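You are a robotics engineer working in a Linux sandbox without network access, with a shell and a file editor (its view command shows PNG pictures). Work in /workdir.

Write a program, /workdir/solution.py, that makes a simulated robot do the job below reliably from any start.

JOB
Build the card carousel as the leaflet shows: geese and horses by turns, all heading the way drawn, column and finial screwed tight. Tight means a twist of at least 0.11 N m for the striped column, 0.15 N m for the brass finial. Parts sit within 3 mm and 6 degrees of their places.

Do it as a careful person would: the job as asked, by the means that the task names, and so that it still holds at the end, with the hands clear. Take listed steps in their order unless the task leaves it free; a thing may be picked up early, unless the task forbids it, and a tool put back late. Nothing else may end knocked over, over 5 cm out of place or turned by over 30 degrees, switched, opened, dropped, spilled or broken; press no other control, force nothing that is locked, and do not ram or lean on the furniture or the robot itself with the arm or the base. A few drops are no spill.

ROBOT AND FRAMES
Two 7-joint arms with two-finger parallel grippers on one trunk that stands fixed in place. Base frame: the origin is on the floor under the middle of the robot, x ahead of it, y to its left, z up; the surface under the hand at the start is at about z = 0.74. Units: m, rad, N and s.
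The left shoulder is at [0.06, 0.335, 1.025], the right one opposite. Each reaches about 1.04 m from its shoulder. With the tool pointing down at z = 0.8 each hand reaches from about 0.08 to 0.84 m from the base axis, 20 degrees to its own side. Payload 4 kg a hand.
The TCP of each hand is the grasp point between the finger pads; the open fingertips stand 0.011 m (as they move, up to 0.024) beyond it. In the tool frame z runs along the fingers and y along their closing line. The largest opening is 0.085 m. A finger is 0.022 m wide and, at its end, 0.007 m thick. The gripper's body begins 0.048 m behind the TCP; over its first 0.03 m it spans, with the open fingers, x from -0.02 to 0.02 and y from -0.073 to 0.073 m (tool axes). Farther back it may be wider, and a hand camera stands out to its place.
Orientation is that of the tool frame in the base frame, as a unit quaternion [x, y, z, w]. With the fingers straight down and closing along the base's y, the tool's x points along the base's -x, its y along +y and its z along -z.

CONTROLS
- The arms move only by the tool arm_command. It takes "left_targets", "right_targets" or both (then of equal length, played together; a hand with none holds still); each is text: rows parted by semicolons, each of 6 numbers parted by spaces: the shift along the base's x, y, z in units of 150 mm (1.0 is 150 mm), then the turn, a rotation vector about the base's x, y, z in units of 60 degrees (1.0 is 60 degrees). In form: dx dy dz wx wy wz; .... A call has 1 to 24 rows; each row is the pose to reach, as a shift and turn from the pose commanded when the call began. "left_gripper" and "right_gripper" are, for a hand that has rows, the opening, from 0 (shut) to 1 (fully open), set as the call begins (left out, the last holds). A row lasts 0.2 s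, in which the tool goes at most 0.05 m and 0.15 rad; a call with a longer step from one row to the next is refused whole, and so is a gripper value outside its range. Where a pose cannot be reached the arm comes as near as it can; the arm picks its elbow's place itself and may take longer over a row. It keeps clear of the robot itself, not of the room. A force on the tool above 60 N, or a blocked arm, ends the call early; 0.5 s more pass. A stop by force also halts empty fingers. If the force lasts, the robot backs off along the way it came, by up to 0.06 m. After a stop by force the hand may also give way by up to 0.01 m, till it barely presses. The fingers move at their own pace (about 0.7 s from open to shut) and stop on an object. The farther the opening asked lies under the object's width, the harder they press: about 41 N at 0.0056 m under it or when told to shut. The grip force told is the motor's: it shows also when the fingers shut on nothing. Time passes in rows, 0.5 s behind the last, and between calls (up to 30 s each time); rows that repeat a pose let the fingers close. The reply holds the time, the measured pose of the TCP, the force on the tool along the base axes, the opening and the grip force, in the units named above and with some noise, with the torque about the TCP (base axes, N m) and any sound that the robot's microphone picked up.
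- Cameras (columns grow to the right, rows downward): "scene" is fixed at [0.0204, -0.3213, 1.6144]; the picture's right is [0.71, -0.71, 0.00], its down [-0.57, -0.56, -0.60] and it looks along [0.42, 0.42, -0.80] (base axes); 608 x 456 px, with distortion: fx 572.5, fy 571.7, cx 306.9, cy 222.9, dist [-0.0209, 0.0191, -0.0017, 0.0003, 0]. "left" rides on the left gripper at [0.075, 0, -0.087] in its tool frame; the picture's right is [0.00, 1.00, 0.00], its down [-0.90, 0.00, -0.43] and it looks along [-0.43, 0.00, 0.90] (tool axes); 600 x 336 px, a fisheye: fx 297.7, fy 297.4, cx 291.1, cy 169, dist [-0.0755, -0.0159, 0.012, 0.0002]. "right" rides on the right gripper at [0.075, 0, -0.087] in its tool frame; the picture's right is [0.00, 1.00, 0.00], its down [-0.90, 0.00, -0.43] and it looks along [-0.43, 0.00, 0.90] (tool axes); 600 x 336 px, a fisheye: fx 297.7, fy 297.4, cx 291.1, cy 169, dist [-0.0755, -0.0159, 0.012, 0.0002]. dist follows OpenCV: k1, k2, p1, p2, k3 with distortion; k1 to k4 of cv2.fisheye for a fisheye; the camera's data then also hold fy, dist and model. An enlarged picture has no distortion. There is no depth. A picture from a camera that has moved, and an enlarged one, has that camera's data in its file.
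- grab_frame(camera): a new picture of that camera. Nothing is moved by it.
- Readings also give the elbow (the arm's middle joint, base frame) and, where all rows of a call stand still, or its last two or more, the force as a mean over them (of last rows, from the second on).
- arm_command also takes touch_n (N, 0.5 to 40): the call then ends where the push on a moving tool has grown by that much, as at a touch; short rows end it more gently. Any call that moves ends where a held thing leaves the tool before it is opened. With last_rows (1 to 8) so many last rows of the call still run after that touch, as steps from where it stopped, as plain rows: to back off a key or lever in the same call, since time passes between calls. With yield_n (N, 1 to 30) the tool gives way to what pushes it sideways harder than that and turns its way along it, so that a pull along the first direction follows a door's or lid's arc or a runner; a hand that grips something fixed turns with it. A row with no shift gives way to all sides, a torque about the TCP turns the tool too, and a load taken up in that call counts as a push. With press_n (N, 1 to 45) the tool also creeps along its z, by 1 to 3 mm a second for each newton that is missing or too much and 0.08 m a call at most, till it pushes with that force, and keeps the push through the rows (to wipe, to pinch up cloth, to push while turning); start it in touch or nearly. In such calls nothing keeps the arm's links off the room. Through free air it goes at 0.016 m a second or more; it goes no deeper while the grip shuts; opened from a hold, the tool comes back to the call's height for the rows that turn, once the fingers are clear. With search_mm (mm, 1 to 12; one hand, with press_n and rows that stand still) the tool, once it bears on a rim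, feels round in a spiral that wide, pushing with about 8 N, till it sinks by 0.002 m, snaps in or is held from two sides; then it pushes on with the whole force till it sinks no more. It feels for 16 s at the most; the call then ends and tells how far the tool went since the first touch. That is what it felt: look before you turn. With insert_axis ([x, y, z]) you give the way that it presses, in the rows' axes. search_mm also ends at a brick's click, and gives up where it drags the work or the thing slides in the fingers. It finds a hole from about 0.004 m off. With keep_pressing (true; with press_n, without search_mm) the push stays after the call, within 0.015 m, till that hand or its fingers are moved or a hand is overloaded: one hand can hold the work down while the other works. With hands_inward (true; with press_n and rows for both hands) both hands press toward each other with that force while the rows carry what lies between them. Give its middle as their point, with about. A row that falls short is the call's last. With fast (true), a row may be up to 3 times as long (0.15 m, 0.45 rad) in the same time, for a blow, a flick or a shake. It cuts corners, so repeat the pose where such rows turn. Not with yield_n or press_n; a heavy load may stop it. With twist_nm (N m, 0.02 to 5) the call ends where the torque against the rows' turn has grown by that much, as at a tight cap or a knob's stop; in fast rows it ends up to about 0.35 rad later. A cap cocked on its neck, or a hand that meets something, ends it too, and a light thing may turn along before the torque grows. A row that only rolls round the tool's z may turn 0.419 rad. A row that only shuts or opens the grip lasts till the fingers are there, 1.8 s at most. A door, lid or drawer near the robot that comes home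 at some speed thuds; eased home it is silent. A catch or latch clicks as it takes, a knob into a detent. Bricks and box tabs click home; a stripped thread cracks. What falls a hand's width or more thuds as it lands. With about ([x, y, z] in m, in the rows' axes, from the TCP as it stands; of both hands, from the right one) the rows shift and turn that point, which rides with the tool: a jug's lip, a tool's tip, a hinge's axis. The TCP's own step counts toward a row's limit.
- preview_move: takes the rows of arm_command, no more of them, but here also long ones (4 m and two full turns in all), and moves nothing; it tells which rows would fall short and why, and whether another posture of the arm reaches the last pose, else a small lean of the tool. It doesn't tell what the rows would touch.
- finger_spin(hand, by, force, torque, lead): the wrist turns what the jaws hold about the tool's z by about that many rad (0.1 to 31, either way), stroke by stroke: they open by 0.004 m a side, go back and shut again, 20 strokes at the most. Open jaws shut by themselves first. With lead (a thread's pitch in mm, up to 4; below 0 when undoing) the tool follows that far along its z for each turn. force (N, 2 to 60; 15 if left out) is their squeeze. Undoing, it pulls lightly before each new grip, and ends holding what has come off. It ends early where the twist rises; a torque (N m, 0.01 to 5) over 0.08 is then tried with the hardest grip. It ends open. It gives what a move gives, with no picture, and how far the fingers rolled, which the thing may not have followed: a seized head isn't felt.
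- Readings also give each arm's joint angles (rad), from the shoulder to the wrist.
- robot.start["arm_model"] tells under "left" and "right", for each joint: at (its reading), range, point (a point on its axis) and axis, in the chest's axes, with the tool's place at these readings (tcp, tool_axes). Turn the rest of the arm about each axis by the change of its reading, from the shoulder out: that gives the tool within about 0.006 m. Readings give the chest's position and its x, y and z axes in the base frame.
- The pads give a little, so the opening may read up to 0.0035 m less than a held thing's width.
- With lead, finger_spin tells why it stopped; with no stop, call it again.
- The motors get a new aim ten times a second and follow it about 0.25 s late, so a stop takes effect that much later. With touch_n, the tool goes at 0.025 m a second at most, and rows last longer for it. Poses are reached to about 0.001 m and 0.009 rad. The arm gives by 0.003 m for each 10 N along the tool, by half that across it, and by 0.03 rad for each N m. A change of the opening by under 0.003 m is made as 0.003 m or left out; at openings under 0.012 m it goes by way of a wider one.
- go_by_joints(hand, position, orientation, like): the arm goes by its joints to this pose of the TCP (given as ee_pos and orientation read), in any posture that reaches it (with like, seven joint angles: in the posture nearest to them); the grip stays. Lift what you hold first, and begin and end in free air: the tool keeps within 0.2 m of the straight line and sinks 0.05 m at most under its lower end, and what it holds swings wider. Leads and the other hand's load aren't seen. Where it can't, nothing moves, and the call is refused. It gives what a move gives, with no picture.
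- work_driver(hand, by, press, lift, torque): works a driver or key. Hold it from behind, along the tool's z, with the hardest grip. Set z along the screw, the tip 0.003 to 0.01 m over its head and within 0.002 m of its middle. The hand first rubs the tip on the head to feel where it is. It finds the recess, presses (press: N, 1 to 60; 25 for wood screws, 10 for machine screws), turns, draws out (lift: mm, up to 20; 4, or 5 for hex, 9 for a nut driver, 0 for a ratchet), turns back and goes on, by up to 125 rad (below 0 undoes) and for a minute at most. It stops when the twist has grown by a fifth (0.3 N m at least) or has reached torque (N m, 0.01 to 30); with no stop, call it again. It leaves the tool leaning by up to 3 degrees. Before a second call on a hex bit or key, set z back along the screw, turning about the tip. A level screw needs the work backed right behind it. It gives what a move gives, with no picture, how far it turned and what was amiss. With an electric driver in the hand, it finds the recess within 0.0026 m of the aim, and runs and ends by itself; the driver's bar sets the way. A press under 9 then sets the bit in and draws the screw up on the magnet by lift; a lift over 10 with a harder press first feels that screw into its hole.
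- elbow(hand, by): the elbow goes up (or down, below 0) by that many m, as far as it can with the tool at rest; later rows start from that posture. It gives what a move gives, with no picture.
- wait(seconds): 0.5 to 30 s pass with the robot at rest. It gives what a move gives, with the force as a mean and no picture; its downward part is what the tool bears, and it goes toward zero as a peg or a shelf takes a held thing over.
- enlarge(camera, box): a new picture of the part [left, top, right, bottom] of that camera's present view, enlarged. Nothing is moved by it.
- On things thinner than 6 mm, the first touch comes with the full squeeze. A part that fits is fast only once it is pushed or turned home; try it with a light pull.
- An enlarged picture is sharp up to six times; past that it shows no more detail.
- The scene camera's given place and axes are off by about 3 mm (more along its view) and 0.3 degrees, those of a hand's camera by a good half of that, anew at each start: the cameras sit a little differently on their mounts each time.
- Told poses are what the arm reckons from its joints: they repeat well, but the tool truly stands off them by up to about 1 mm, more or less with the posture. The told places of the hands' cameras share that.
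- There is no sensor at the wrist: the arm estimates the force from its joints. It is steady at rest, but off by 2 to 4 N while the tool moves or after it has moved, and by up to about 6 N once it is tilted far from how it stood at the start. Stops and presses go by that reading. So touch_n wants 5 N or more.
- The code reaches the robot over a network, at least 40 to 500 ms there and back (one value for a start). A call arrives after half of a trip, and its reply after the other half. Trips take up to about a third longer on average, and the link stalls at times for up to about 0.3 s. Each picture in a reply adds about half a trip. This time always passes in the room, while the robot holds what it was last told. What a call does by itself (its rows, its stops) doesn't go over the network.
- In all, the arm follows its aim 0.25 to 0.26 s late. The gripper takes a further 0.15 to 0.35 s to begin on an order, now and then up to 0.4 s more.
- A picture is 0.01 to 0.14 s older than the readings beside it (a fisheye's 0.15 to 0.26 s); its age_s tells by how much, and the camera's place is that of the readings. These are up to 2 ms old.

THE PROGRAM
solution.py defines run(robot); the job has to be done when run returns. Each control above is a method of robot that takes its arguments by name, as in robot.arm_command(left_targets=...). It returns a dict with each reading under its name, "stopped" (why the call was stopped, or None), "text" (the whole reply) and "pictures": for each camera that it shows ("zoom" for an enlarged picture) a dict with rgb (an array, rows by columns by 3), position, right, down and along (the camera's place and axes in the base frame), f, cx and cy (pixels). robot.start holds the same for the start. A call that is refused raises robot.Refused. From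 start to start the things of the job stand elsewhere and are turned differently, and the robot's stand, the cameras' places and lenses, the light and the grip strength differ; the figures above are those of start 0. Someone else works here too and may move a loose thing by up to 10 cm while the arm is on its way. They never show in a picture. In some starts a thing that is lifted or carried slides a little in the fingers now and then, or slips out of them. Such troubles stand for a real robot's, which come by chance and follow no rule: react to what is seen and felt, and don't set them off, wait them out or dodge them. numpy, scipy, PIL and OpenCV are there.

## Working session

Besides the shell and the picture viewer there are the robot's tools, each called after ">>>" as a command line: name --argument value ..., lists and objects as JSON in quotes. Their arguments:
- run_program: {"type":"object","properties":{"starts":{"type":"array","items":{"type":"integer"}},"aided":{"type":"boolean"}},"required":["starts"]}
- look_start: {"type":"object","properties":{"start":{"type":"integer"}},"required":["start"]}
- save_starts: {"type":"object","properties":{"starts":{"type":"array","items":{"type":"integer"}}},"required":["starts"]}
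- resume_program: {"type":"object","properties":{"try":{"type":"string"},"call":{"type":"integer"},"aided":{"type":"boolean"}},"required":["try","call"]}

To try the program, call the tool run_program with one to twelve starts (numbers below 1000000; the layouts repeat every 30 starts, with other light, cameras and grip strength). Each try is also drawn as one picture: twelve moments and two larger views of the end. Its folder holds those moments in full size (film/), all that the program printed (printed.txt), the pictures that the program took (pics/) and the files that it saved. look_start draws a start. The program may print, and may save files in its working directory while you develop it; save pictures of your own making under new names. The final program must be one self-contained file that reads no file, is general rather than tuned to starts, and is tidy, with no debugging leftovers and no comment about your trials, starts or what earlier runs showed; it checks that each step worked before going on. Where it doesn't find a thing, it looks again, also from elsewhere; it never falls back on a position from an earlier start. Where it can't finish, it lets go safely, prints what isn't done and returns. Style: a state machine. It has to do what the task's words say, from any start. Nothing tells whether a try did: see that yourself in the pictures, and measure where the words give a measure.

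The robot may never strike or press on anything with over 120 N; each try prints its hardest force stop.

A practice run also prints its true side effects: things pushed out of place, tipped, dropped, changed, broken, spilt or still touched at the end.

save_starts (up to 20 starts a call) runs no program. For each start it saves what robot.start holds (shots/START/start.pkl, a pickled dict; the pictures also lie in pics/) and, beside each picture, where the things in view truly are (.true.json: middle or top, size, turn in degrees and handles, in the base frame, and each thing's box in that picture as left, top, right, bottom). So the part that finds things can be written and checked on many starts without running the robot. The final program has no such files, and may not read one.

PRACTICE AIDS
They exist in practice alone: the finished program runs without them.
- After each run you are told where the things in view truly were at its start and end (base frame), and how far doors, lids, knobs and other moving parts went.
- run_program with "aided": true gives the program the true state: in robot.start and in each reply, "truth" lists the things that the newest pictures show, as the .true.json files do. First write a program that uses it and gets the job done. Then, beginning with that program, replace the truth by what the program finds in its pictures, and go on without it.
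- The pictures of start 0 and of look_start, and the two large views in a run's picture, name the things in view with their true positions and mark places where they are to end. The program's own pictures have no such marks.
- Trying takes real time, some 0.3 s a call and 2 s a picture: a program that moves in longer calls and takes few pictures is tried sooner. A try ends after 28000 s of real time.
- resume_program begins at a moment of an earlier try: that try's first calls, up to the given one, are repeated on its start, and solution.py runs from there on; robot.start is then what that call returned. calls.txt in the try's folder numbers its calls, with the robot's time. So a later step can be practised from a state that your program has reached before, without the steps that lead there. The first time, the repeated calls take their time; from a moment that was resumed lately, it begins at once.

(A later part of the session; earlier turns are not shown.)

>>> run_program --starts '[106,107,108,109,110,111]'

```text
start 106: the program ran to its end; ended at 1832 s after 1017 calls; force stops 0; side effects: none; picture: runs/079_start106/film.png
truly, at the start (base frame, m): carousel base middle [0.503, -0.03, 0.78], turned -89.0 degrees; plastic washer middle [0.336, 0.102, 0.759], turned -89.0 degrees; carousel deck middle [0.325, 0.237, 0.762], turned -153.0 degrees; carousel goose middle [0.48, -0.186, 0.801], turned -89.0 degrees; carousel horse middle [0.481, -0.261, 0.801], turned -89.0 degrees; carousel goose middle [0.562, -0.334, 0.801], turned -89.0 degrees; carousel horse middle [0.56, -0.185, 0.801], turned -89.0 degrees; carousel goose middle [0.561, -0.259, 0.801], turned -89.0 degrees; carousel horse middle [0.482, -0.336, 0.801],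 turned -89.0 degrees; striped canopy middle [0.526, 0.235, 0.773], turned -89.0 degrees; pennant flag middle [0.372, -0.285, 0.777], turned -89.0 degrees; striped column middle [0.634, 0.181, 0.755], turned -99.0 degrees; brass finial middle [0.306, -0.124, 0.762], turned 55.0 degrees; tree layer middle [0.576, -0.615, 0.799], turned -90.0 degrees; scalloped mount middle [0.624, -0.615, 0.799], turned -90.0 degrees; carousel project board middle [0.448, -0.031, 0.751], turned -89.0 degrees
truly, at the end (base frame, m): carousel base middle [0.505, -0.031, 0.78], turned -104.0 degrees; carousel deck middle [0.506, -0.031, 0.786], turned 92.0 degrees; carousel goose middle [0.53, 0.015, 0.824], turned 152.0 degrees; carousel horse middle [0.558, -0.029, 0.824], turned 92.0 degrees; carousel goose middle [0.534, -0.075, 0.824], turned 33.0 degrees; carousel horse middle [0.482, -0.077, 0.824], turned -28.0 degrees; carousel goose middle [0.454, -0.033, 0.824], turned -88.0 degrees; carousel horse middle [0.478, 0.013, 0.824], turned -148.0 degrees; striped canopy middle [0.506, -0.03, 0.896], turned 165.0 degrees; pennant flag middle [0.506, -0.044, 0.962], turned -89.0 degrees; striped column middle [0.505, -0.031, 0.865], turned 61.0 degrees; brass finial middle [0.505, -0.031, 0.933], turned -52.0 degrees; tree layer middle [0.576, -0.615, 0.799], turned -90.0 degrees; battery light bar middle [0.529, -0.615, 0.757], turned -90.0 degrees; scalloped mount middle [0.624, -0.615, 0.799], turned -90.0 degrees; grass layer middle [0.675, -0.615, 0.799], turned -90.0 degrees
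PICK: the fingers did not close on the finial
The carousel is built.

start 107: the program ran to its end; ended at 1230 s after 892 calls; force stops 0; side effects: none; picture: runs/079_start107/film.png
truly, at the start (base frame, m): carousel base middle [0.453, -0.087, 0.78], turned -88.0 degrees; plastic washer middle [0.283, 0.042, 0.759], turned -88.0 degrees; carousel deck middle [0.26, 0.177, 0.762], turned -142.0 degrees; carousel goose middle [0.433, -0.243, 0.801], turned -88.0 degrees; carousel horse middle [0.436, -0.318, 0.801], turned -88.0 degrees; carousel goose middle [0.518, -0.39, 0.801], turned -88.0 degrees; carousel horse middle [0.513, -0.241, 0.801], turned -88.0 degrees; carousel goose middle [0.516, -0.315, 0.801], turned -88.0 degrees; carousel horse middle [0.438, -0.393, 0.801], turned -88.0 degrees; striped canopy middle [0.487, 0.207, 0.773], turned 129.0 degrees; pennant flag middle [0.327, -0.345, 0.777], turned -88.0 degrees; striped column middle [0.644, -0.033, 0.755], turned 148.0 degrees; brass finial middle [0.29, -0.174, 0.762], turned 77.0 degrees; carousel leaflet middle [0.766, -0.073, 0.873], turned -96.0 degrees; carousel project board middle [0.398, -0.089, 0.751], turned -88.0 degrees; tree layer middle [0.526, -0.665, 0.799], turned -90.0 degrees
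truly, at the end (base frame, m): carousel base middle [0.451, -0.087, 0.78], turned -99.0 degrees; carousel deck middle [0.451, -0.087, 0.786], turned 172.0 degrees; carousel goose middle [0.403, -0.106, 0.824], turned -69.0 degrees; carousel horse middle [0.41, -0.055, 0.824], turned -129.0 degrees; carousel goose middle [0.492, -0.119, 0.824], turned 52.0 degrees; carousel horse middle [0.499, -0.068, 0.824], turned 112.0 degrees; carousel goose middle [0.459, -0.036, 0.824], turned 171.0 degrees; carousel horse middle [0.443, -0.138, 0.824], turned -8.0 degrees; striped canopy middle [0.45, -0.087, 0.896], turned 25.0 degrees; pennant flag middle [0.451, -0.1, 0.962], turned -88.0 degrees; striped column middle [0.451, -0.087, 0.865], turned -45.0 degrees; brass finial middle [0.451, -0.087, 0.933], turned 75.0 degrees; tree layer middle [0.526, -0.665, 0.799], turned -90.0 degrees; battery light bar middle [0.479, -0.665, 0.757], turned -90.0 degrees; scalloped mount middle [0.574, -0.665, 0.799], turned -90.0 degrees; grass layer middle [0.625, -0.665, 0.799], turned -90.0 degrees
The carousel is built.

start 108: the program ran to its end; ended at 1638 s after 1051 calls; force stops 0; side effects: none; picture: runs/079_start108/film.png
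truly, at the start (base frame, m): carousel base middle [0.431, 0.073, 0.78], turned -90.0 degrees; plastic washer middle [0.266, 0.208, 0.759], turned -90.0 degrees; carousel deck middle [0.304, 0.356, 0.762], turned -7.0 degrees; carousel goose middle [0.406, -0.082, 0.801], turned -90.0 degrees; carousel horse middle [0.406, -0.157, 0.801], turned -90.0 degrees; carousel goose middle [0.486, -0.232, 0.801], turned -90.0 degrees; carousel horse middle [0.486, -0.083, 0.801], turned -90.0 degrees; carousel goose middle [0.486, -0.157, 0.801], turned -90.0 degrees; carousel horse middle [0.406, -0.232, 0.801], turned -90.0 degrees; striped canopy middle [0.483, 0.335, 0.773], turned -90.0 degrees; pennant flag middle [0.296, -0.18, 0.777], turned -90.0 degrees; striped column middle [0.559, 0.222, 0.762], turned 97.0 degrees; brass finial middle [0.361, -0.041, 0.762], turned -140.0 degrees; carousel leaflet middle [0.701, 0.072, 0.873], turned -90.0 degrees; carousel project board middle [0.376, 0.073, 0.751], turned -90.0 degrees; scalloped mount middle [0.574, -0.515, 0.799], turned -90.0 degrees
truly, at the end (base frame, m): carousel base middle [0.43, 0.073, 0.78], turned -102.0 degrees; carousel deck middle [0.43, 0.073, 0.786], turned -10.0 degrees; carousel goose middle [0.381, 0.056, 0.824], turned -71.0 degrees; carousel horse middle [0.479, 0.091, 0.824], turned 110.0 degrees; carousel goose middle [0.439, 0.124, 0.824], turned 170.0 degrees; carousel horse middle [0.421, 0.022, 0.824], turned -10.0 degrees; carousel goose middle [0.469, 0.04, 0.824], turned 49.0 degrees; carousel horse middle [0.39, 0.107, 0.824], turned -130.0 degrees; striped canopy middle [0.43, 0.073, 0.896], turned -18.0 degrees; pennant flag middle [0.43, 0.06, 0.962], turned -92.0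 degrees; striped column middle [0.43, 0.073, 0.865], turned 11.0 degrees; brass finial middle [0.43, 0.073, 0.933], turned -73.0 degrees; tree layer middle [0.526, -0.515, 0.799], turned -90.0 degrees; battery light bar middle [0.479, -0.515, 0.757], turned -90.0 degrees; scalloped mount middle [0.574, -0.515, 0.799], turned -90.0 degrees; light box case middle [0.55, -0.72, 0.802], turned -90.0 degrees
The carousel is built.

start 109: the program ran to its end; ended at 1714 s after 1107 calls; force stops 0; side effects: none; picture: runs/079_start109/film.png
truly, at the start (base frame, m): carousel base middle [0.603, -0.098, 0.78], turned -89.0 degrees; plastic washer middle [0.435, 0.033, 0.759], turned -89.0 degrees; carousel deck middle [0.407, 0.179, 0.762], turned 137.0 degrees; carousel goose middle [0.582, -0.254, 0.801], turned -89.0 degrees; carousel horse middle [0.584, -0.329, 0.801], turned -89.0 degrees; carousel goose middle [0.666, -0.402, 0.801], turned -89.0 degrees; carousel horse middle [0.662, -0.252, 0.801], turned -89.0 degrees; carousel goose middle [0.664, -0.327, 0.801], turned -89.0 degrees; carousel horse middle [0.586, -0.404, 0.801], turned -89.0 degrees; striped canopy middle [0.66, 0.192, 0.773], turned 12.0 degrees; pennant flag middle [0.474, -0.354, 0.777], turned -89.0 degrees; striped column middle [0.64, 0.038, 0.814], turned -89.0 degrees; brass finial middle [0.492, -0.219, 0.762], turned -76.0 degrees; carousel project board middle [0.548, -0.099, 0.751], turned -89.0 degrees
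truly, at the end (base frame, m): carousel base middle [0.603, -0.098, 0.78], turned -101.0 degrees; carousel deck middle [0.603, -0.097, 0.786], turned 109.0 degrees; carousel goose middle [0.554, -0.114, 0.824], turned -71.0 degrees; carousel horse middle [0.594, -0.148, 0.824], turned -12.0 degrees; carousel goose middle [0.642, -0.132, 0.824], turned 49.0 degrees; carousel horse middle [0.564, -0.063, 0.824], turned -131.0 degrees; carousel goose middle [0.613, -0.046, 0.824], turned 169.0 degrees; carousel horse middle [0.652, -0.08, 0.824], turned 109.0 degrees; striped canopy middle [0.603, -0.097, 0.896], turned 42.0 degrees; pennant flag middle [0.603, -0.11, 0.962], turned -89.0 degrees; striped column middle [0.603, -0.098, 0.865], turned 121.0 degrees; brass finial middle [0.603, -0.098, 0.933], turned -21.0 degrees; battery light bar middle [0.629, -0.665, 0.757], turned -90.0 degrees; tree layer middle [0.676, -0.665, 0.799], turned -90.0 degrees; scalloped mount middle [0.723, -0.665, 0.799], turned -90.0 degrees
MOUNT: the right arm did not get through: stopped in row 3 (right hand): the held thing left the tool; the commanded pose is now the measured one
The carousel is built.

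start 110: the program ran to its end; ended at 1494 s after 1105 calls; force stops 0; side effects: none; picture: runs/079_start110/film.png
truly, at the start (base frame, m): carousel base middle [0.498, 0.026, 0.78], turned -90.0 degrees; plastic washer middle [0.333, 0.161, 0.759], turned -90.0 degrees; carousel deck middle [0.363, 0.281, 0.762], turned -90.0 degrees; carousel goose middle [0.473, -0.129, 0.801], turned -90.0 degrees; carousel horse middle [0.473, -0.205, 0.801], turned -90.0 degrees; carousel goose middle [0.553, -0.279, 0.801], turned -90.0 degrees; carousel horse middle [0.553, -0.13, 0.801], turned -90.0 degrees; carousel goose middle [0.553, -0.204, 0.801], turned -90.0 degrees; carousel horse middle [0.473, -0.28, 0.801], turned -90.0 degrees; striped canopy middle [0.557, 0.286, 0.773], turned 12.0 degrees; pennant flag middle [0.363, -0.227, 0.777], turned -90.0 degrees; striped column middle [0.642, 0.166, 0.755], turned 37.0 degrees; brass finial middle [0.314, -0.033, 0.762], turned 90.0 degrees; carousel leaflet middle [0.785, 0.147, 0.873], turned -87.0 degrees; carousel project board middle [0.443, 0.026, 0.751], turned -90.0 degrees; tree layer middle [0.576, -0.565, 0.799], turned -90.0 degrees
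truly, at the end (base frame, m): carousel base middle [0.497, 0.029, 0.78], turned -125.0 degrees; carousel deck middle [0.497, 0.029, 0.786], turned -154.0 degrees; carousel goose middle [0.468, -0.015, 0.824], turned -34.0 degrees; carousel horse middle [0.473, -0.205, 0.801], turned -90.0 degrees; carousel goose middle [0.547, -0.191, 0.761], turned 95.0 degrees; carousel horse middle [0.553, -0.13, 0.801], turned -90.0 degrees; carousel goose middle [0.474, 0.075, 0.824], turned -154.0 degrees; carousel horse middle [0.473, -0.28, 0.801], turned -90.0 degrees; striped canopy middle [0.557, 0.286, 0.773], turned 12.0 degrees; pennant flag middle [0.363, -0.228, 0.777], turned -90.0 degrees; striped column middle [0.497, 0.029, 0.865], turned 96.0 degrees; brass finial middle [0.314, -0.033, 0.762], turned 90.0 degrees; tree layer middle [0.576, -0.565, 0.799], turned -90.0 degrees; battery light bar middle [0.529, -0.565, 0.757], turned -90.0 degrees; scalloped mount middle [0.624, -0.565, 0.799], turned -90.0 degrees; grass layer middle [0.675, -0.565, 0.799], turned -90.0 degrees
MOUNT: the left arm did not get through: stopped in row 19 (left hand): the held thing left the tool; the commanded pose is now the measured one
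TURN_DECK: no seat for the goose is within reach
TURN_DECK: no seat for the goose is within reach
RELAY: the goose cannot be brought to its seat
RELAY: the goose cannot be brought to its seat
RELAY: the goose cannot be brought to its seat
RELAY: the goose cannot be brought to its seat
RELAY: the goose cannot be brought to its seat
RELAY: the goose cannot be brought to its seat
RELAY: the goose cannot be brought to its seat
Not done: goose, horse, horse, horse, canopy, finial, flag

start 111: the program ran to its end; ended at 1444 s after 972 calls; force stops 0; side effects: none; picture: runs/079_start111/film.png
truly, at the start (base frame, m): carousel base middle [0.505, -0.041, 0.78], turned -92.0 degrees; plastic washer middle [0.346, 0.1, 0.759], turned -92.0 degrees; carousel deck middle [0.337, 0.22, 0.762], turned 16.0 degrees; carousel goose middle [0.474, -0.195, 0.801], turned -92.0 degrees; carousel horse middle [0.471, -0.27, 0.801], turned -92.0 degrees; carousel goose middle [0.548, -0.348, 0.801], turned -92.0 degrees; carousel horse middle [0.554, -0.198, 0.801], turned -92.0 degrees; carousel goose middle [0.551, -0.273, 0.801], turned -92.0 degrees; carousel horse middle [0.468, -0.345, 0.801], turned -92.0 degrees; striped canopy middle [0.542, 0.223, 0.773], turned -92.0 degrees; pennant flag middle [0.361, -0.288, 0.777], turned -92.0 degrees; striped column middle [0.637, 0.046, 0.755], turned 148.0 degrees; brass finial middle [0.399, -0.223, 0.762], turned 135.0 degrees; carousel project board middle [0.45, -0.039, 0.751], turned -92.0 degrees; carousel leaflet middle [0.776, -0.045, 0.873], turned -94.0 degrees; tree layer middle [0.576, -0.615, 0.799], turned -90.0 degrees
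truly, at the end (base frame, m): carousel base middle [0.502, -0.042, 0.78], turned -143.0 degrees; carousel deck middle [0.502, -0.042, 0.786], turned 38.0 degrees; carousel goose middle [0.45, -0.048, 0.824], turned -82.0 degrees; carousel horse middle [0.483, -0.09, 0.824], turned -22.0 degrees; carousel goose middle [0.534, -0.082, 0.824], turned 38.0 degrees; carousel horse middle [0.553, -0.034, 0.824], turned 98.0 degrees; carousel goose middle [0.521, 0.007, 0.824], turned 159.0 degrees; carousel horse middle [0.47, -0.001, 0.824], turned -142.0 degrees; striped canopy middle [0.502, -0.042, 0.896], turned 151.0 degrees; pennant flag middle [0.502, -0.055, 0.962], turned -90.0 degrees; striped column middle [0.502, -0.042, 0.865], turned 131.0 degrees; brass finial middle [0.502, -0.042, 0.933], turned -116.0 degrees; tree layer middle [0.576, -0.615, 0.799], turned -90.0 degrees; battery light bar middle [0.529, -0.615, 0.757], turned -90.0 degrees; scalloped mount middle [0.624, -0.615, 0.799], turned -90.0 degrees; grass layer middle [0.675, -0.615, 0.799], turned -90.0 degrees
The carousel is built.
```

```bash
cd /workdir && ls runs/079_start110 | head && cat runs/079_start110/printed.txt && wc -l runs/079_start110/calls.txt && ls runs/079_start110/pics | wc -l && cat tools/rebuild.py
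```

```text
calls.txt
film
film.png
pics
printed.txt
solution.py
MOUNT: the left arm did not get through: stopped in row 19 (left hand): the held thing left the tool; the commanded pose is now the measured one
TURN_DECK: no seat for the goose is within reach
TURN_DECK: no seat for the goose is within reach
RELAY: the goose cannot be brought to its seat
RELAY: the goose cannot be brought to its seat
RELAY: the goose cannot be brought to its seat
RELAY: the goose cannot be brought to its seat
RELAY: the goose cannot be brought to its seat
RELAY: the goose cannot be brought to its seat
RELAY: the goose cannot be brought to its seat
Not done: goose, horse, horse, horse, canopy, finial, flag
1105 runs/079_start110/calls.txt
434
# views and calibration of a self-contained run, from its pictures
import sys; sys.path.insert(0,'/workdir/tools')
from off import *
import json
def picture(run,n):
    f=glob.glob('runs/%s/pics/%03d_*.json'%(run,n))[0]; d=json.load(open(f)); d['rgb']=cv2.imread(f[:-4]+'png')[...,::-1].copy(); return d
def view(run,n,me=np.zeros(6)):
    v=View(picture(run,n),me); v.raw=v.rgb.astype(np.uint8); return v
def numbers(run,what='zoom'): return sorted(int(os.path.basename(f).split('_')[0]) for f in glob.glob('runs/%s/pics/*_%s.png'%(run,what)))
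def mounts(run):
    path='out/mounts_%s.pkl'%run
    if os.path.exists(path): return pickle.load(open(path,'rb'))
    z=numbers(run)[:12]; res={}
    for side,ns in (('left',z[:6]),('right',z[6:])):
        vs=[view(run,n) for n in ns]; v=vs[0]; d=v.camera.R@np.append((np.array(v.rgb.shape[1::-1])/2-v.middle)/v.f,1)
        g=Pose(at_height(v.eye+d*(BASE_TOP-v.eye[2])/d[2],MAT_Z)); g=find(vs[:1],base_shape,g,leeway(25,25))[0]
        ps=[find([v],base_shape,g,leeway(9,9,7,(.6,.6,0))) for v in vs]
        h=Hand.__new__(Hand); h.side=side; res['base']=h.calibrate(vs,base_shape,[p for p,s in ps],MAT_Z); res[side]=h.mount_error
    pickle.dump(res,open(path,'wb')); return res
def job_at(run,done,survey_numbers,sought=True,left_at=None):
    "a job with so many steps done, which has read these whole pictures (figures' seats are guessed)"
    import dry
    j=Job(dry.Robot(0)); m=mounts(run); j.calibrated=True; room=j.room
    for h in j.hands: h.mount_error=m[h.side]; h.lens=picture(run,0) if 0 else dict(json.load(open('runs/%s/pics/000_%s.json'%(run,h.side))),rgb=np.zeros((336,600,3),np.uint8)); dry.put(h,h.rest)
    def read(ns,part):
        j.eyes.views=[(j.hands[bool(glob.glob('runs/%s/pics/%03d_right.png'%(run,n)))],view(run,n)) for n in ns]; j.eyes.read_views(part)
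    read(numbers(run,'left')[1:5]+numbers(run,'right')[1:5],None)
    for part in room.parts[1:done+1]:
        room.add_to_carousel(part,room.seats(part.kind)[0][1]); part.checked=True
        if part.kind.twist: part.tight=True; part.turned=part.kind.home
    j.reviewed=done>9; j.part=room.parts[done+1] if sought else None; room.left_at=left_at
    read(survey_numbers,j.part); j.eyes.views=[]; j.eyes.surveys=2
    return j
def save(j,path):
    class P(pickle.Pickler):
        def persistent_id(s,o):
            if isinstance(o,Kind): return ('kind',o.name)
            if o is j.link.robot: return ('robot',0)
    rd=j.link.readings; j.link.readings=None; P(open(path,'wb')).dump(j); j.link.readings=rd
```

View /workdir/runs/079_start110/film.png

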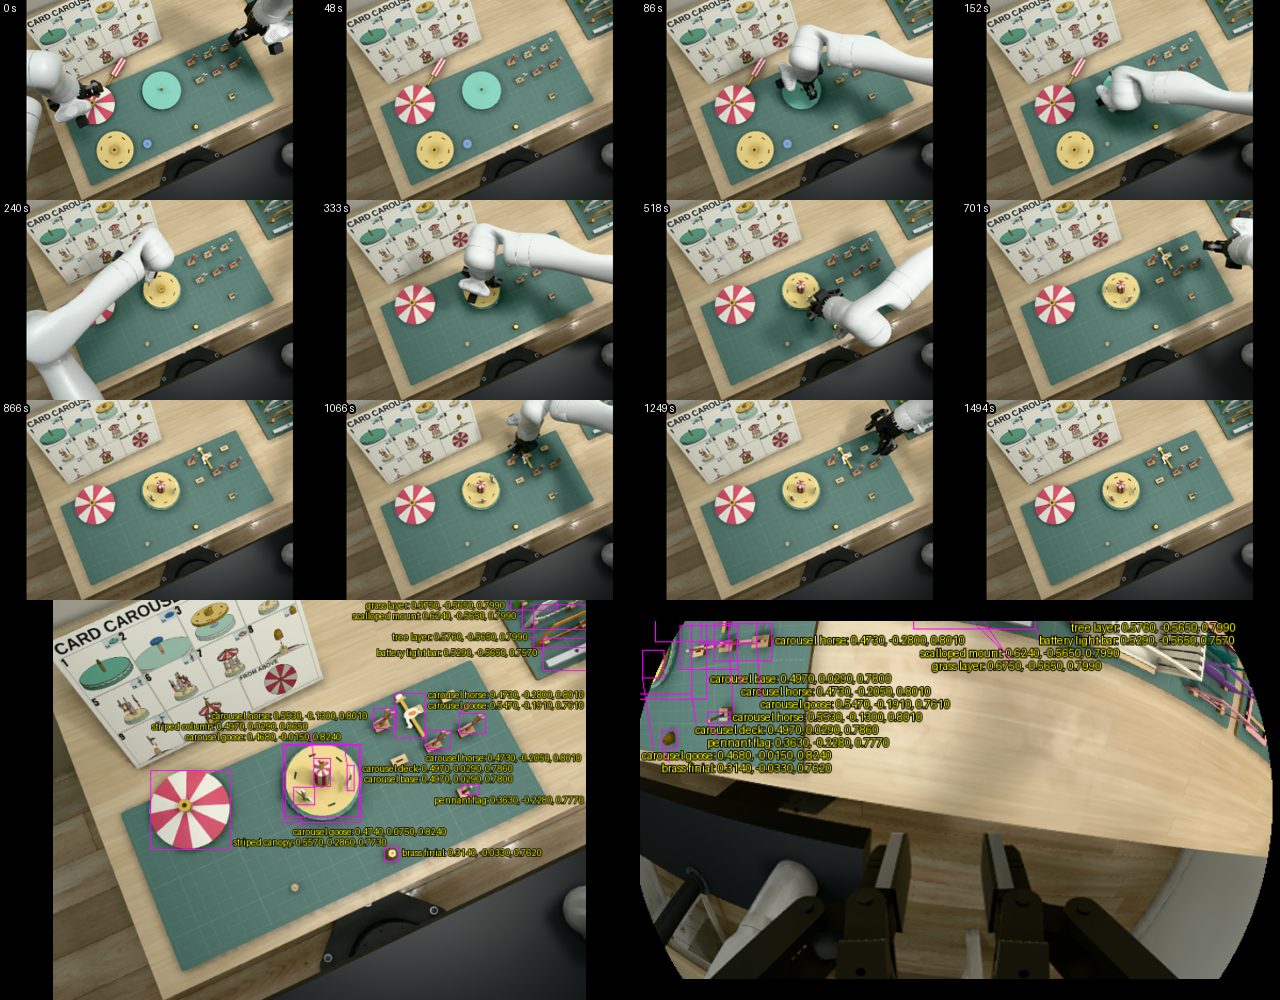

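```bash
cd /workdir && cat src/40_plan.py src/35_room.py
```

```text
# ---------------------------------------------------------------- plans

HOVER = 25 * MM
ALOFT = 1.14  # a height at which a hand is well above all that stands on the table


def cheapest(options, further_cost, confirm, tries=40):
    """Of options (cost, ...), the one whose cost plus its further cost is least and that is confirmed, or None.

    Further costs are worked out only as far as is needed, and so many options are put to the test at the most.
    """
    heap = [(cost, k, False, option) for k, (cost, *option) in enumerate(options)]
    heapify(heap)
    while heap and heap[0][0] < np.inf and tries:
        cost, k, complete, option = heappop(heap)
        if not complete:
            heappush(heap, (cost + further_cost(*option), k, True, option))
        elif confirm(*option):
            return (cost, *option)
        tries -= complete
    return None


def tightness(gap, least, easy):
    """The cost of passing something at this distance."""
    return np.inf if gap < least else 2 * max(0.0, (easy - gap) / (easy - least)) ** 2


def detour(hand, pose):
    return 0.5 * np.linalg.norm(pose.p - hand.pose.p, axis=-1) + 0.04 * turn_between(pose, hand.pose)


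def over(tool, opening, top, margin=HOVER):
    """The tool's pose drawn back from a thing with this top, till the fingers are above it by the margin."""
    lowest = tool.point(np.concatenate(finger_surfaces(opening)))[:, 2].min()
    return tool.shifted((top + margin - lowest) * way_out(tool))


class Pilot:
    """Moves the hands through free air, one at a time and with the other one out of the way."""

    def __init__(self, hands, room):
        self.hands, self.room = hands, room

    def other(self, hand):
        return self.hands[hand is self.hands[0]]

    def bulk(self, hand):
        """Points on the hand and on what it holds, in the tool's axes."""
        points, load = hand_surface(round(hand.width, 3)), self.room.load_of(hand)
        return np.concatenate([points, load.pose(Pose()).point(load.part.kind.surface)]) if load else points

    def reaches(self, hand, pose, *onward):
        """Whether the arm gets to this pose, and from there straight to the onward ones."""
        self.make_ready(hand)
        return any(hand.can_follow(hand.way(hand.pose, pose, straighten=share), *onward) for share in (0, 1))

    def travel(self, hand, goal, opening=None):
        self.make_ready(hand)
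        if opening and abs(hand.width - opening) > 2 * MM:
            hand.grip(opening)
        self.go(hand, goal)

    def make_ready(self, hand):
        """Parks the other hand, and this one too if its wrist has flipped over."""
        self.park(self.other(hand))
        if hand.joints[5] < 0:
            self.park(hand)

    def park(self, hand):
        """Takes the hand to its rest, where there is room to get an arm out of an odd posture.

        A load waits over the mat, so that it is not lost if it slips.
        """
        berth = hand.rest.shifted([0.07, -0.24 * hand.sense, 0]) if self.room.load_of(hand) else hand.rest
        if np.linalg.norm(hand.pose.p - berth.p) > 10 * MM:
            self.go(hand, berth)
        if np.abs(hand.joints - EASY_POSTURE).max() > 1.5:
            if berth is not hand.rest:
                self.go(hand, hand.rest)
            hand.swing(hand.rest, EASY_POSTURE)

    def go(self, hand, goal):
        """Up, across and down to the goal."""
        points = self.bulk(hand)
        if min(self.room.gap(goal.shifted(rise * EZ).point(points)) for rise in np.arange(0, 0.1, 0.015)) < 2 * MM:
            raise Trouble(f"no room for the {hand.side} hand")
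        route = self.route(hand, goal)
        if not route:
            self.disentangle(hand)
            route = self.route(hand, goal)
        if not route:
            raise Trouble(f"no clear way for the {hand.side} hand")
        way = hand.way(*route)
        if way.p[0, 2] > hand.pose.p[2] + 0.1 * MM:
            hand.move(way[0])
            way = hand.way(hand.pose, *route[1:])
        hand.follow(way)
        if way.p[-1, 2] > goal.p[2] + 0.1 * MM:
            hand.move(goal)

    def route(self, hand, goal):
        """The arguments of the lowest and straightest way across that is clear and within reach, or None."""
        start, points = hand.pose, self.bulk(hand)
        aside = heading(bearing(goal.p - start.p) + np.pi / 2)
        bows = [(0.0, 0 * EZ, 0), (0.2, 0 * EZ, 1), (0.5, 0.08 * EZ, 1), (0.9, 0.16 * EZ, 1)]
        bows += [(0.2 + 4 * abs(k), k * aside, 0.5) for k in (-0.2, -0.1, 0.1, 0.2)]
        options = [(4 * rise + cost, *(Pose(at_height(p.p, max(p.p[2], min(start.p[2], goal.p[2]) + rise)), p.R)
                                       for p in (start, goal)), bow, straighten)
                   for rise in np.arange(0, 0.3, 0.02) for cost, bow, straighten in bows]

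        def further_cost(*option):
            way = hand.way(*option)
            effort = hand.effort(way, 1.3).max()
            clear = effort < np.inf and all(
                pose.point(points)[:, 2].min() > MAT_Z + 10 * MM and self.room.gap(pose.point(points)) > 14 * MM
                for pose in [way[0]] + thinned(way, 0.02, 0.1))
            return 0.3 * effort if clear else np.inf

        choice = cheapest(options, further_cost, lambda *option: hand.can_follow(hand.way(*option), goal))
        return choice and choice[1:]

    @staticmethod
    def disentangle(hand):
        """Frees an arm that finds no way on from where it is: by the joints it goes aloft, then over its rest."""
        shifts = grid(0.06, 0.12 * EX, 0.12 * EY)
        poses = [Pose(at_height(hand.pose.p + shift, ALOFT), tool_axes(yaw))
                 for shift in shifts for yaw in degrees(0, 360, 45)]
        costs = hand.effort(Pose.stack(poses), 1.3) + 8 * detour(hand, Pose.stack(poses))
        if cheapest(zip(costs, poses), lambda pose: 0, lambda pose: hand.swing(pose, hand.joints)):
            hand.swing(Pose(at_height(hand.rest.p, ALOFT), hand.rest.R), EASY_POSTURE)


class Planner:
    """Chooses hands, grips, places and viewpoints that the arms reach with room to spare."""

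    def __init__(self, pilot):
        self.pilot, self.hands, self.room = pilot, pilot.hands, pilot.room
        self.random = np.random.default_rng(0)
        self.doubt = 0.0  # how readily the cheapest choice is passed over

    def choose(self, options, further_cost, confirm):
        return cheapest([(cost - self.doubt * self.random.gumbel(), *option) for cost, *option in options],
                        further_cost, confirm)

    def access(self, part, pose, grip):
        """The cost of bringing an open hand down to a part at this pose, and away again."""
        on_shaft = not (part.kind.foot or pose.toppled) and level_distance(pose.p, self.room.carousel.p) < 10 * MM
        without = [part] + (self.room.mounted() if on_shaft else [])
        tool = pose @ grip.tool
        points = tool.point(hand_surface(grip.opening))
        if self.room.over_floor(points) < -0.3 * MM:
            return np.inf
        gap = min(self.room.gap(points + rise * way_out(tool), without) for rise in (0, 0.015, 0.035, 0.06))
        bumps = sum(np.linalg.norm(tool.p - bump.p) < 6 * MM and turn_between(tool, bump) < 20 * DEG
                    for bump in self.room.bumps)
        return tightness(gap, 0.5 * MM, 14 * MM) + 2 * MM / (gap + 0.1 * MM) + 2 * bumps

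    def place(self, hand, part, grip, places, previews=40):
        """The best of the places (cost, pose) for a part that is held like this, as (cost, pose)."""
        tools = Pose.stack([pose for _, pose in places]) @ grip.tool
        rise = np.clip(part.kind.mouth + 40 * MM - places[0][1].p[2], 0.1 if part.kind in FIGURES else 0.05, 0.1) * EZ
        effort = np.maximum(hand.effort(tools), hand.effort(tools.shifted(rise)))
        if part.kind.foot:
            effort[tools.R[:, 2, 2] > -np.cos(50 * DEG)] = np.inf  # the camera would be too low to see the seat

        def confirm(pose):
            return not previews or self.pilot.reaches(hand, pose.shifted(rise) @ grip.tool, pose @ grip.tool)

        return cheapest([(cost + e, pose) for (cost, pose), e in zip(places, effort)],
                        lambda pose: self.access(part, pose, grip), confirm, max(previews, 1))

    def transfer(self, part, places):
        """The best way to take a part to one of the places, as (cost, hand, grip); None if there is none."""
        def further_cost(hand, grip):
            cost = self.access(part, part.pose, grip)
            place = cost < np.inf and self.place(hand, part, grip, places, previews=0)
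            return cost + place[0] if place else np.inf

        def confirm(hand, grip):
            tool = part.pose @ grip.tool
            return (self.pilot.reaches(hand, over(tool, grip.opening, part.top, 2 * HOVER), tool)
                    and self.place(hand, part, grip, places, previews=3))

        choices = part.kind.lying_grips if part.lying else part.kind.grips
        if not places or not choices:
            return None
        tools, options = Pose.stack([part.pose @ grip.tool for grip in choices]), []
        for hand in self.hands:
            costs = np.maximum(hand.effort(tools), hand.effort(tools.shifted(0.08 * EZ))) + 0.3 * detour(hand, tools)
            options += [(cost + grip.dislike, hand, grip) for cost, grip in zip(costs, choices)]
        return self.choose(options, further_cost, confirm)

    def way_stations(self, part):
        """Places on the mat for a part that cannot go to its seat in one grip: upright, or else laid handily."""
        kind = part.kind
        spots = [] if kind.foot else self.room.free_spots(part, kind.radius + 30 * MM)[:14]
        drop = 13 * MM if kind is WASHER else 0.0  # leaning fingers reach below it
        places = [(0.02 * k, Pose(spot + drop * EZ).spun(yaw))
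                  for k, spot in enumerate(spots) for yaw in degrees(0, 360, 20)]
        for spot in self.room.free_spots(part, kind.size + 20 * MM)[:12] if part.lying else []:
            for pose in [pose for pose in kind.fallen(30 * DEG, (MAT_Z + 2 * MM,)) if pose.lean > 70 * DEG]:
                steep = Pose(spot, tool_axes(bearing(pose.R[:, 2]), -45 * DEG))
                cramped = tightness(self.room.gap(steep.point(hand_surface(20 * MM)), [part]), 4 * MM, 20 * MM)
                effort = min(hand.effort(steep) for hand in self.hands)
                places.append((2.5 + cramped + effort, pose.shifted(at_height(spot, 0))))
        return places

    def turning(self, parts, angle):
        """The best way to turn one of these mounted parts about the carousel's axis, as (cost, hand, part, grip)."""
        def poses(part, grip):
            tool = part.pose @ grip.tool
            arc = [tool.turned(a * EZ, self.room.carousel.p) for a in np.linspace(0, angle, 9)]
            return [over(tool, grip.opening, part.top)] + arc

        return self.choose([(grip.dislike + hand.effort(Pose.stack(poses(part, grip))).max(), hand, part, grip)
                            for hand in self.hands for part in parts for grip in part.kind.grips
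                            if part.kind.foot or not grip.dislike],
                           lambda hand, part, grip: self.access(part, part.pose, grip),
                           lambda hand, part, grip: self.pilot.reaches(hand, *poses(part, grip)))

    def viewpoint(self, hands, target, size, part=None, unlike=None, yaws=degrees(0, 360, 15), tilts=(-15, 0, 12, 25)):
        """The best hand and pose from which to look at the target point, as (cost, hand, pose).

        It suits the part, if one is given, and differs well from the view given as unlike.
        """
        def further_cost(hand, pose):
            sight_line = line((pose @ CAMERA).p, target, 24)[:-2, 0]
            hidden = 1.0 if part and self.room.gap(sight_line, [part]) < 8 * MM else 0.0
            return hidden + tightness(self.room.gap(pose.point(self.pilot.bulk(hand))), 15 * MM, 30 * MM)

        sight = CAMERA.R @ unit([0, -0.14, 1])
        poses = [Pose(target, tool_axes(yaw, tilt * DEG)) @ Pose(-CAMERA.p - (size + 0.16 + farther) * sight)
                 for yaw in yaws for tilt in tilts for farther in (0, 0.05)]
        stacked = Pose.stack(poses)
        costs = 2 * np.linalg.norm(stacked.p - target, axis=1)
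        if part:
            _, across, along = np.abs((stacked.R @ sight) @ part.pose.R).T
            costs += 6 * np.maximum(0, along - np.cos(28 * DEG)) ** 0.5
            if part.kind.period == 2 * np.pi:
                costs += (2 if unlike else 4) * np.maximum(0, 0.6 - across)
        if unlike:
            costs += 30 * np.maximum(0, (stacked.R @ sight) @ unit(target - unlike.eye) - np.cos(35 * DEG))
        return self.choose([(cost, hand, pose) for hand in hands
                            for cost, pose in zip(costs + hand.effort(stacked) + detour(hand, stacked), poses)],
                           further_cost, self.pilot.reaches)

    def sighting(self, axes, target):
        """A pose from which the target point is seen past the load, with these axes if that can be."""
        hand, points = self.room.load.hand, self.pilot.bulk(self.room.load.hand)
        ahead, aside = (0.03, 0.45) if self.room.load.part.kind.radius > 40 * MM else (-0.12, 0.25)
        poses = [Pose(target, axes).spun(yaw) @ Pose(-CAMERA.p - distance * sight) for yaw in degrees(-90, 91, 30)
                 for sight in unit([(ahead, aside, 1), (ahead, -aside, 1)])
                 for distance in np.arange(0.13, 0.36, 0.015)]
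        stacked = Pose.stack(poses)
        costs = (hand.effort(stacked) + 0.3 * detour(hand, stacked) + 1.5 * turn_between(stacked, Pose(R=axes))
                 + 8 * np.linalg.norm((stacked @ CAMERA).p - target, axis=1))
        return self.choose(zip(costs, poses),
                           lambda pose: tightness(self.room.gap(pose.point(points)), 18 * MM, 25 * MM),
                           lambda pose: self.pilot.reaches(hand, pose))

    def station(self, hand, camera, tilt):
        """A pose with the camera at this point, turned as nearly away from the robot as the arm likes."""
        options = [(0.15 * yaw ** 2, Pose(camera, tool_axes(np.pi + yaw, tilt)) @ Pose(-CAMERA.p))
                   for yaw in degrees(-60, 61, 15)]
        return cheapest(options, hand.effort, lambda pose: self.pilot.reaches(hand, pose))


# ---------------------------------------------------------------- the room

def on_sheet(*places):
    """Points of the leaflet, from millimetres to the right of its middle and up from its foot."""
    return np.array([(up * np.sin(LEAFLET_LEAN), -right, up * np.cos(LEAFLET_LEAN)) for right, up in places]) * MM


def sectors(first):
    """Points in every other sector of the striped disc that the leaflet shows."""
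    return on_sheet(*[(127 + 24 * np.cos(a), 50 + 24 * np.sin(a)) for a in degrees(first, 360, 60)])


def mat_border(margin):
    """Points along the mat's long sides and along its ends, outside it by the margin."""
< truncated lines 285-287 >
...* y, 0), 6)[:, 0] for s in (-1, 1)]))


MAT_PATCHES = ([Patch("green", points, 0.9) for points in mat_border(-6 * MM)]
               + [Patch("green", points, wanted=False) for points in mat_border(6 * MM)])
LEAFLET_PATCHES = [Patch("red", sectors(15), 0.8), Patch("white wood", sectors(45), 0.8),
                   Patch("red pink", on_sheet((-24, 59), (51, 152)), 0.6),
                   Patch("yellow green", on_sheet((-24, 30), (-151, 115), (-50, 115), (51, 115)), 0.7),
                   Patch("white wood", on_sheet(*[(right, up) for right in (-195, -108, 30, 190) for up in (16, 90)]))]
LEAFLET = Prism(0, LEAFLET_LENGTH, half=(30 * MM, LEAFLET_HALF_WIDTH), x=30 * MM)
SHEET = Pose(R=turn(LEAFLET_LEAN * EY))
HOLDER = Prism(0, 13 * MM, 11 * MM)
BESIDE_THE_MAT = [(Pose(side * (MAT_HALF[1] + 0.37) * EY), Prism(0, 0.12, half=(0.4, 0.3))) for side in (-1, 1)]
FAR = 50 * MM
LOW_FLOORS = ((MAT_Z + TABLE_Z) / 2, MAT_Z + 8 * MM)  # under a part that has fallen, flat or propped
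HIGH_FLOORS = {BASE: BASE_TOP, DECK: DECK_TOP + 2 * MM, CANOPY: CANOPY_TOP - 26 * MM}  # the same on the carousel


@dataclass(eq=False)
class Part:
    kind: Kind
    pose: Pose = None      # None while it has not been seen
    mounted: bool = False  # put into its seat
    turned: float = 0.0    # down its thread
    tight: bool = False
    checked: bool = False  # seen to sit in its seat

    @property
    def middle(self):
        return self.pose.point(self.kind.middle)

    @property
    def top(self):
        return self.pose.point(self.kind.surface)[:, 2].max()

    @property
    def lying(self):
        return self.pose.toppled

    @property
    def sunk(self):
        """How far it has gone down its thread."""
        return self.kind.thread * np.clip(self.turned / self.kind.home, 0, 1)

    def turn_by(self, angle):
        self.turned += angle
        self.pose = Pose(at_height(self.pose.p, self.kind.seat + self.kind.thread - self.sunk), self.pose.R)


@dataclass
class Load:
    """A part in a hand."""
    hand: Hand
    part: Part
    grip: Grip
    source: Pose       # where it was taken from
    goal: Pose = None  # where it is being put

    @property
    def taken_lying(self):
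        return self.source.toppled

    @property
    def slim(self):
        """Whether the hand's camera sees a bare pole or edge, which tells little of how far away it is."""
        return self.part.kind is FLAG or self.part.kind in FIGURES and abs(self.grip.tool.R[1, 1]) > 0.7

    def pose(self, tool=None):
        """Where the part is, or would be with the tool at this pose."""
        return (tool or self.hand.pose) @ self.grip.tool.inverse()

    def place_at(self, pose, tool=None):
        """Notes that the part is at this pose."""
        self.grip = replace(self.grip, tool=pose.inverse() @ (tool or self.hand.pose))


class Room:
    """Where everything is thought to be."""

    def __init__(self):
        self.parts = [Part(BASE, mounted=True, checked=True)] + [Part(kind) for kind in STEPS]
        self.mat = self.leaflet = None
        self.carousel = Pose()  # on its axis at z = 0, turned as the deck is
        self.holders = []
        self.load = None
        self.leads = []      # further poses at which the survey may have seen the sought part
        self.left_at = None  # where that part has left the hand
        self.blanks = []     # points at which it was not found
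        self.bumps = []      # poses that a hand could not get down to

    def mounted(self, *kinds):
        return [part for part in self.parts if part.mounted and (part.kind in kinds or not kinds)]

    def loose(self, kind):
        return [part for part in self.parts if part.kind is kind and not part.mounted]

    def to_do(self):
        """The kinds of the parts that are not yet in their places, in the leaflet's order."""
        return [part.kind for part in self.parts if not part.checked]

    def in_the_way(self, part):
        """Whether the part, in its seat, keeps the hands from a figure that is not in its place."""
        return part.kind in (CANOPY, FINIAL) and any(kind in FIGURES for kind in self.to_do())

    def load_of(self, hand):
        return self.load if self.load and self.load.hand is hand else None

    def add_to_carousel(self, part, pose):
        part.pose, part.mounted = pose, True
        if part.kind is DECK:
            self.carousel = Pose(self.carousel.p, pose.R)

    def move_carousel(self, pose):
        for part in self.mounted():
            part.pose = pose @ self.carousel.inverse() @ (part.pose or Pose(part.kind.seat * EZ))
        self.carousel = pose

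    def on_mat(self, points, margin=0.0):
        return (np.abs(self.mat.inverse().point(points)[..., :2]) < MAT_HALF + margin).all(-1)

    def over_floor(self, points):
        """The least height of the points above mat and table."""
        return (points[..., 2] - np.where(self.on_mat(points, 4 * MM), MAT_Z, TABLE_Z)).min()

    def gap(self, points, without=()):
        """The least distance of the points from everything that stands on the table, up to FAR."""
        if self.mat is None:
            return FAR
        points = points[points[:, 2] < TABLE_Z + LEAFLET_LENGTH + FAR]
        low, high = points.min(0, initial=np.inf) - FAR, points.max(0, initial=-np.inf) + FAR
        solids = [(self.leaflet @ SHEET, LEAFLET)] + [(self.mat @ pose, solid) for pose, solid in BESIDE_THE_MAT]
        solids += [(holder, HOLDER) for holder in self.holders if HOLDER_TOP > low[2]]
        for part in self.standing_about():
            if part not in without and (np.maximum(low - part.middle, part.middle - high) < part.kind.size).all():
                solids += [(part.pose, solid) for solid in part.kind.solids]
        return min(solid.distance((points - pose.p) @ pose.R).min(initial=FAR) for pose, solid in solids)

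    def standing_about(self):
        """The parts that have been seen and are not in a hand."""
        return [part for part in self.parts if part.pose and not (self.load and self.load.part is part)]

    def read(self, survey, sought):
        """Takes from a survey where the mat, the leaflet, the carousel and the loose parts are.

        The larger parts are placed first. The sought part, if there is one, may also have fallen.
        """
        if self.mat is None:
            self.read_furniture(survey)
        self.read_carousel(survey)
        loose = [part for part in self.parts if not part.mounted and not (self.load and self.load.part is part)]
        for part in loose:
            part.pose = None
        for kind in sorted({part.kind for part in loose}, key=lambda kind: (-kind.size, kind.name)):
            lying = kind.fallen(8 * DEG, LOW_FLOORS[:1]) if kind is COLUMN else []
            spotted = self.spot(survey, kind, kind.patches, kind.standing(10 * DEG) + lying, self.on_table)
            for part in loose:
                if part.kind is kind and part is not sought and spotted:
                    part.pose = spotted.pop(0)[1]
            if sought in loose and sought.kind is kind:
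                self.leads = self.leads_for(survey, kind, spotted)
                sought.pose = self.leads.pop(0) if self.leads else None
        if not self.holders:
            self.holders = [Pose(at_height(part.pose.p, MAT_Z)) for part in self.parts
                            if part.pose and part.kind in (WASHER, GOOSE, HORSE, FLAG)]

    def spot(self, survey, kind, patches, attitudes, region):
        """Where a loose part may be, as (merit, pose), best first; a place that a bulky part takes up counts less."""
        bulky = [(part.pose, solid) for part in self.standing_about() if not part.kind.foot
                 for solid in part.kind.solids]

        def vacancy(pose):
            points = pose.point(kind.surface)
            taken = np.any([solid.distance((points - at.p) @ at.R) < MM for at, solid in bulky], axis=0)
            return max(1 - 3 * taken.mean(), 0.1)

        found = survey.search(patches, attitudes, region, 30) if attitudes else []
        return sorted([(merit * vacancy(pose), pose) for merit, pose in found if merit > 0.03], key=lambda f: -f[0])

    def leads_for(self, survey, kind, standing):
        """The poses at which to look for the sought part, the likeliest first."""
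        def weighed(merit, pose):
            middle = pose.point(kind.middle)
            off = level_distance(middle, self.left_at.point(kind.middle)) if self.left_at else 0.0
            tried = sum(np.linalg.norm(middle - blank) < 15 * MM for blank in self.blanks)
            tried += 2 * sum(np.linalg.norm(middle - other.middle) < 20 * MM for other in self.mounted(*FIGURES))
            return merit * (0.15 + np.exp(-(off / 0.13) ** 2)) * 0.4 ** tried, pose

        def best(found, count):
            return sorted([weighed(*lead) for lead in found], key=lambda lead: -lead[0])[:count]

        found, high_floors = best(standing, 3), [HIGH_FLOORS[part.kind] for part in self.mounted(*HIGH_FLOORS)]
        for ways in kind.falls:
            fallen = [lead for floors, region in ((LOW_FLOORS, self.on_table), (high_floors, self.on_carousel))
                      for lead in self.spot(survey, kind, kind.lying_patches.get(ways, kind.patches),
                                            kind.fallen((4 if kind.foot else 10) * DEG, floors, ways), region)]
            found += [(merit * (1.0 if self.left_at else 0.25), pose) for merit, pose in best(fallen, 4)]
        leads = [pose for _, pose in sorted(found, key=lambda lead: -lead[0])]
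        if not self.left_at or not self.on_carousel(self.left_at.p):
            return leads
        if self.left_at.p[2] < kind.mouth:
            return [self.left_at] + leads
        return leads[:2] + [Pose(at_height(self.left_at.p, high_floors[-1]), self.left_at.R)] + leads[2:]

    def read_furniture(self, survey):
        (mat_merit, mat), = survey.search(MAT_PATCHES, [Pose(MAT_Z * EZ).spun(a) for a in degrees(-12, 13, 1)])
        (merit, leaflet), = survey.search(LEAFLET_PATCHES, [Pose(TABLE_Z * EZ).spun(a) for a in degrees(-20, 21, 1)])
        if min(mat_merit, merit) < 0.05:
            raise Trouble("the mat or the leaflet is not in sight")
        self.mat, self.leaflet = mat, leaflet

    def fit_leaflet_behind(self, part):
        """Puts the leaflet back as far as a well measured part seems to reach into it."""
        x, y, _ = (self.leaflet @ SHEET).inverse().point(part.pose.point(part.kind.surface)).T
        depth = x[np.abs(y) < LEAFLET_HALF_WIDTH - 20 * MM].max(initial=0.0)
        self.leaflet = self.leaflet @ Pose(min(depth / np.cos(LEAFLET_LEAN), 8 * MM) * EX)

    def read_carousel(self, survey):
        widest = self.widest()
        (merit, axis), = survey.search(widest.patches, [Pose(widest.seat * EZ)], lambda p: self.on_mat(p, -20 * MM))
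        if merit < 0.05:
            raise Trouble("the carousel is not in sight")
        pose = Pose(at_height(axis.p, 0), self.carousel.R)
        if widest is DECK and self.riders():
            patches = [Patch(patch.colours, (self.carousel.inverse() @ part.pose).point(patch.points), patch.share)
                       for part in self.mounted(*FIGURES) for patch in part.kind.patches[:2]]
            (_, spun), = survey.search(patches, [Pose(R=pose.R).spun(a) for a in degrees(0, 360, 6)],
                                       lambda p: np.linalg.norm(p - pose.p, axis=-1) < 5 * MM)
            pose = Pose(pose.p, spun.R)
        self.move_carousel(pose)

    def on_table(self, points):
        """How well a loose part may be at these points: on or near the mat, and before the leaflet."""
        on_plan, on_mat = self.leaflet.inverse().point(points), self.mat.inverse().point(points)
        return (((on_plan[..., 0] < 0) | (np.abs(on_plan[..., 1]) > LEAFLET_HALF_WIDTH))
                * self.on_mat(points, np.array([0.2, 0.06])) * np.where(on_mat[..., 0] > -MAT_HALF[0] - 0.02, 1.0, 0.3))

    def on_carousel(self, points):
        return np.linalg.norm((points - self.carousel.p)[..., :2], axis=-1) < BASE_RADIUS + 20 * MM

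    def widest(self):
        """The kind of the uppermost disc of the carousel."""
        return self.mounted(BASE, DECK, CANOPY)[-1].kind

    def carousel_shape(self):
        """The outlines of what is seen of the carousel from above, in the frame of its uppermost disc."""
        widest, last = self.widest(), [part.kind for part in self.mounted() if part.kind not in FIGURES][-1]
        shapes = [raised(disc_shape if kind is DECK else kind.shape, kind.seat - widest.seat)
                  for kind in dict.fromkeys([widest, last])]
        if widest is DECK:
            taken = self.riders()
            shapes += [moved(lower_pole_shape if k in taken else slot_shape, seat) for k, seat in enumerate(SEATS)]
        return joined(*shapes)

    def riders(self):
        """The kinds of the mounted figures, by the numbers of their seats."""
        return {round(bearing(self.carousel.inverse().point(part.pose.p)) / DECK.period) % len(SEATS): part.kind
                for part in self.mounted(*FIGURES)}

    def seats(self, kind):
        """The places in the carousel for the next part of this kind, each with a cost."""
        if kind not in FIGURES:
            on_axis_at = Pose(at_height(self.carousel.p, kind.seat))
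            return [(0.5 * abs(a) if kind is FLAG else 0.0, on_axis_at.spun(self.mat.yaw - np.pi / 2 + a))
                    for a in degrees(-180, 180, 15)]
        taken = self.riders()
        return [(0.0, self.carousel.shifted(DECK.seat * EZ) @ seat) for k, seat in enumerate(SEATS)
                if k not in taken and all((other is kind) == ((k - j) % 2 == 0) for j, other in taken.items())]

    def places(self, kind, any_slot):
        """The seats for a part; a figure may, if so told, first be stood in any free slot and either way round."""
        slots = [(1.0, self.carousel.shifted(DECK.seat * EZ) @ seat.spun(flip)) for k, seat in enumerate(SEATS)
                 for flip in (0, np.pi) if kind in FIGURES and any_slot and k not in self.riders()]
        return self.seats(kind) + slots

    def is_seat(self, kind, pose):
        return any(level_distance(pose.p, seat.p) < 5 * MM and turn_between(pose, seat) < 10 * DEG
                   for _, seat in self.seats(kind))

    def free_spots(self, part, room):
        """Points on the mat with this much room round them: near the carousel first, unless the part is in the way."""
        apart = 0.3 if self.in_the_way(part) else 0.0
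        floor = [ring(5 * MM, radius, 16) for radius in np.linspace(0, room - 20 * MM, 4)]
        around = np.concatenate(floor + [rings(12, (80, 55), (125, 55))])
        spots = sorted(self.mat.point(grid(30 * MM, 0.12 * EX, 0.33 * EY)),
                       key=lambda spot: abs(level_distance(spot, self.carousel.p) - apart))
        return [spot for spot in spots if self.gap(spot + around, [part]) > 20 * MM]
```

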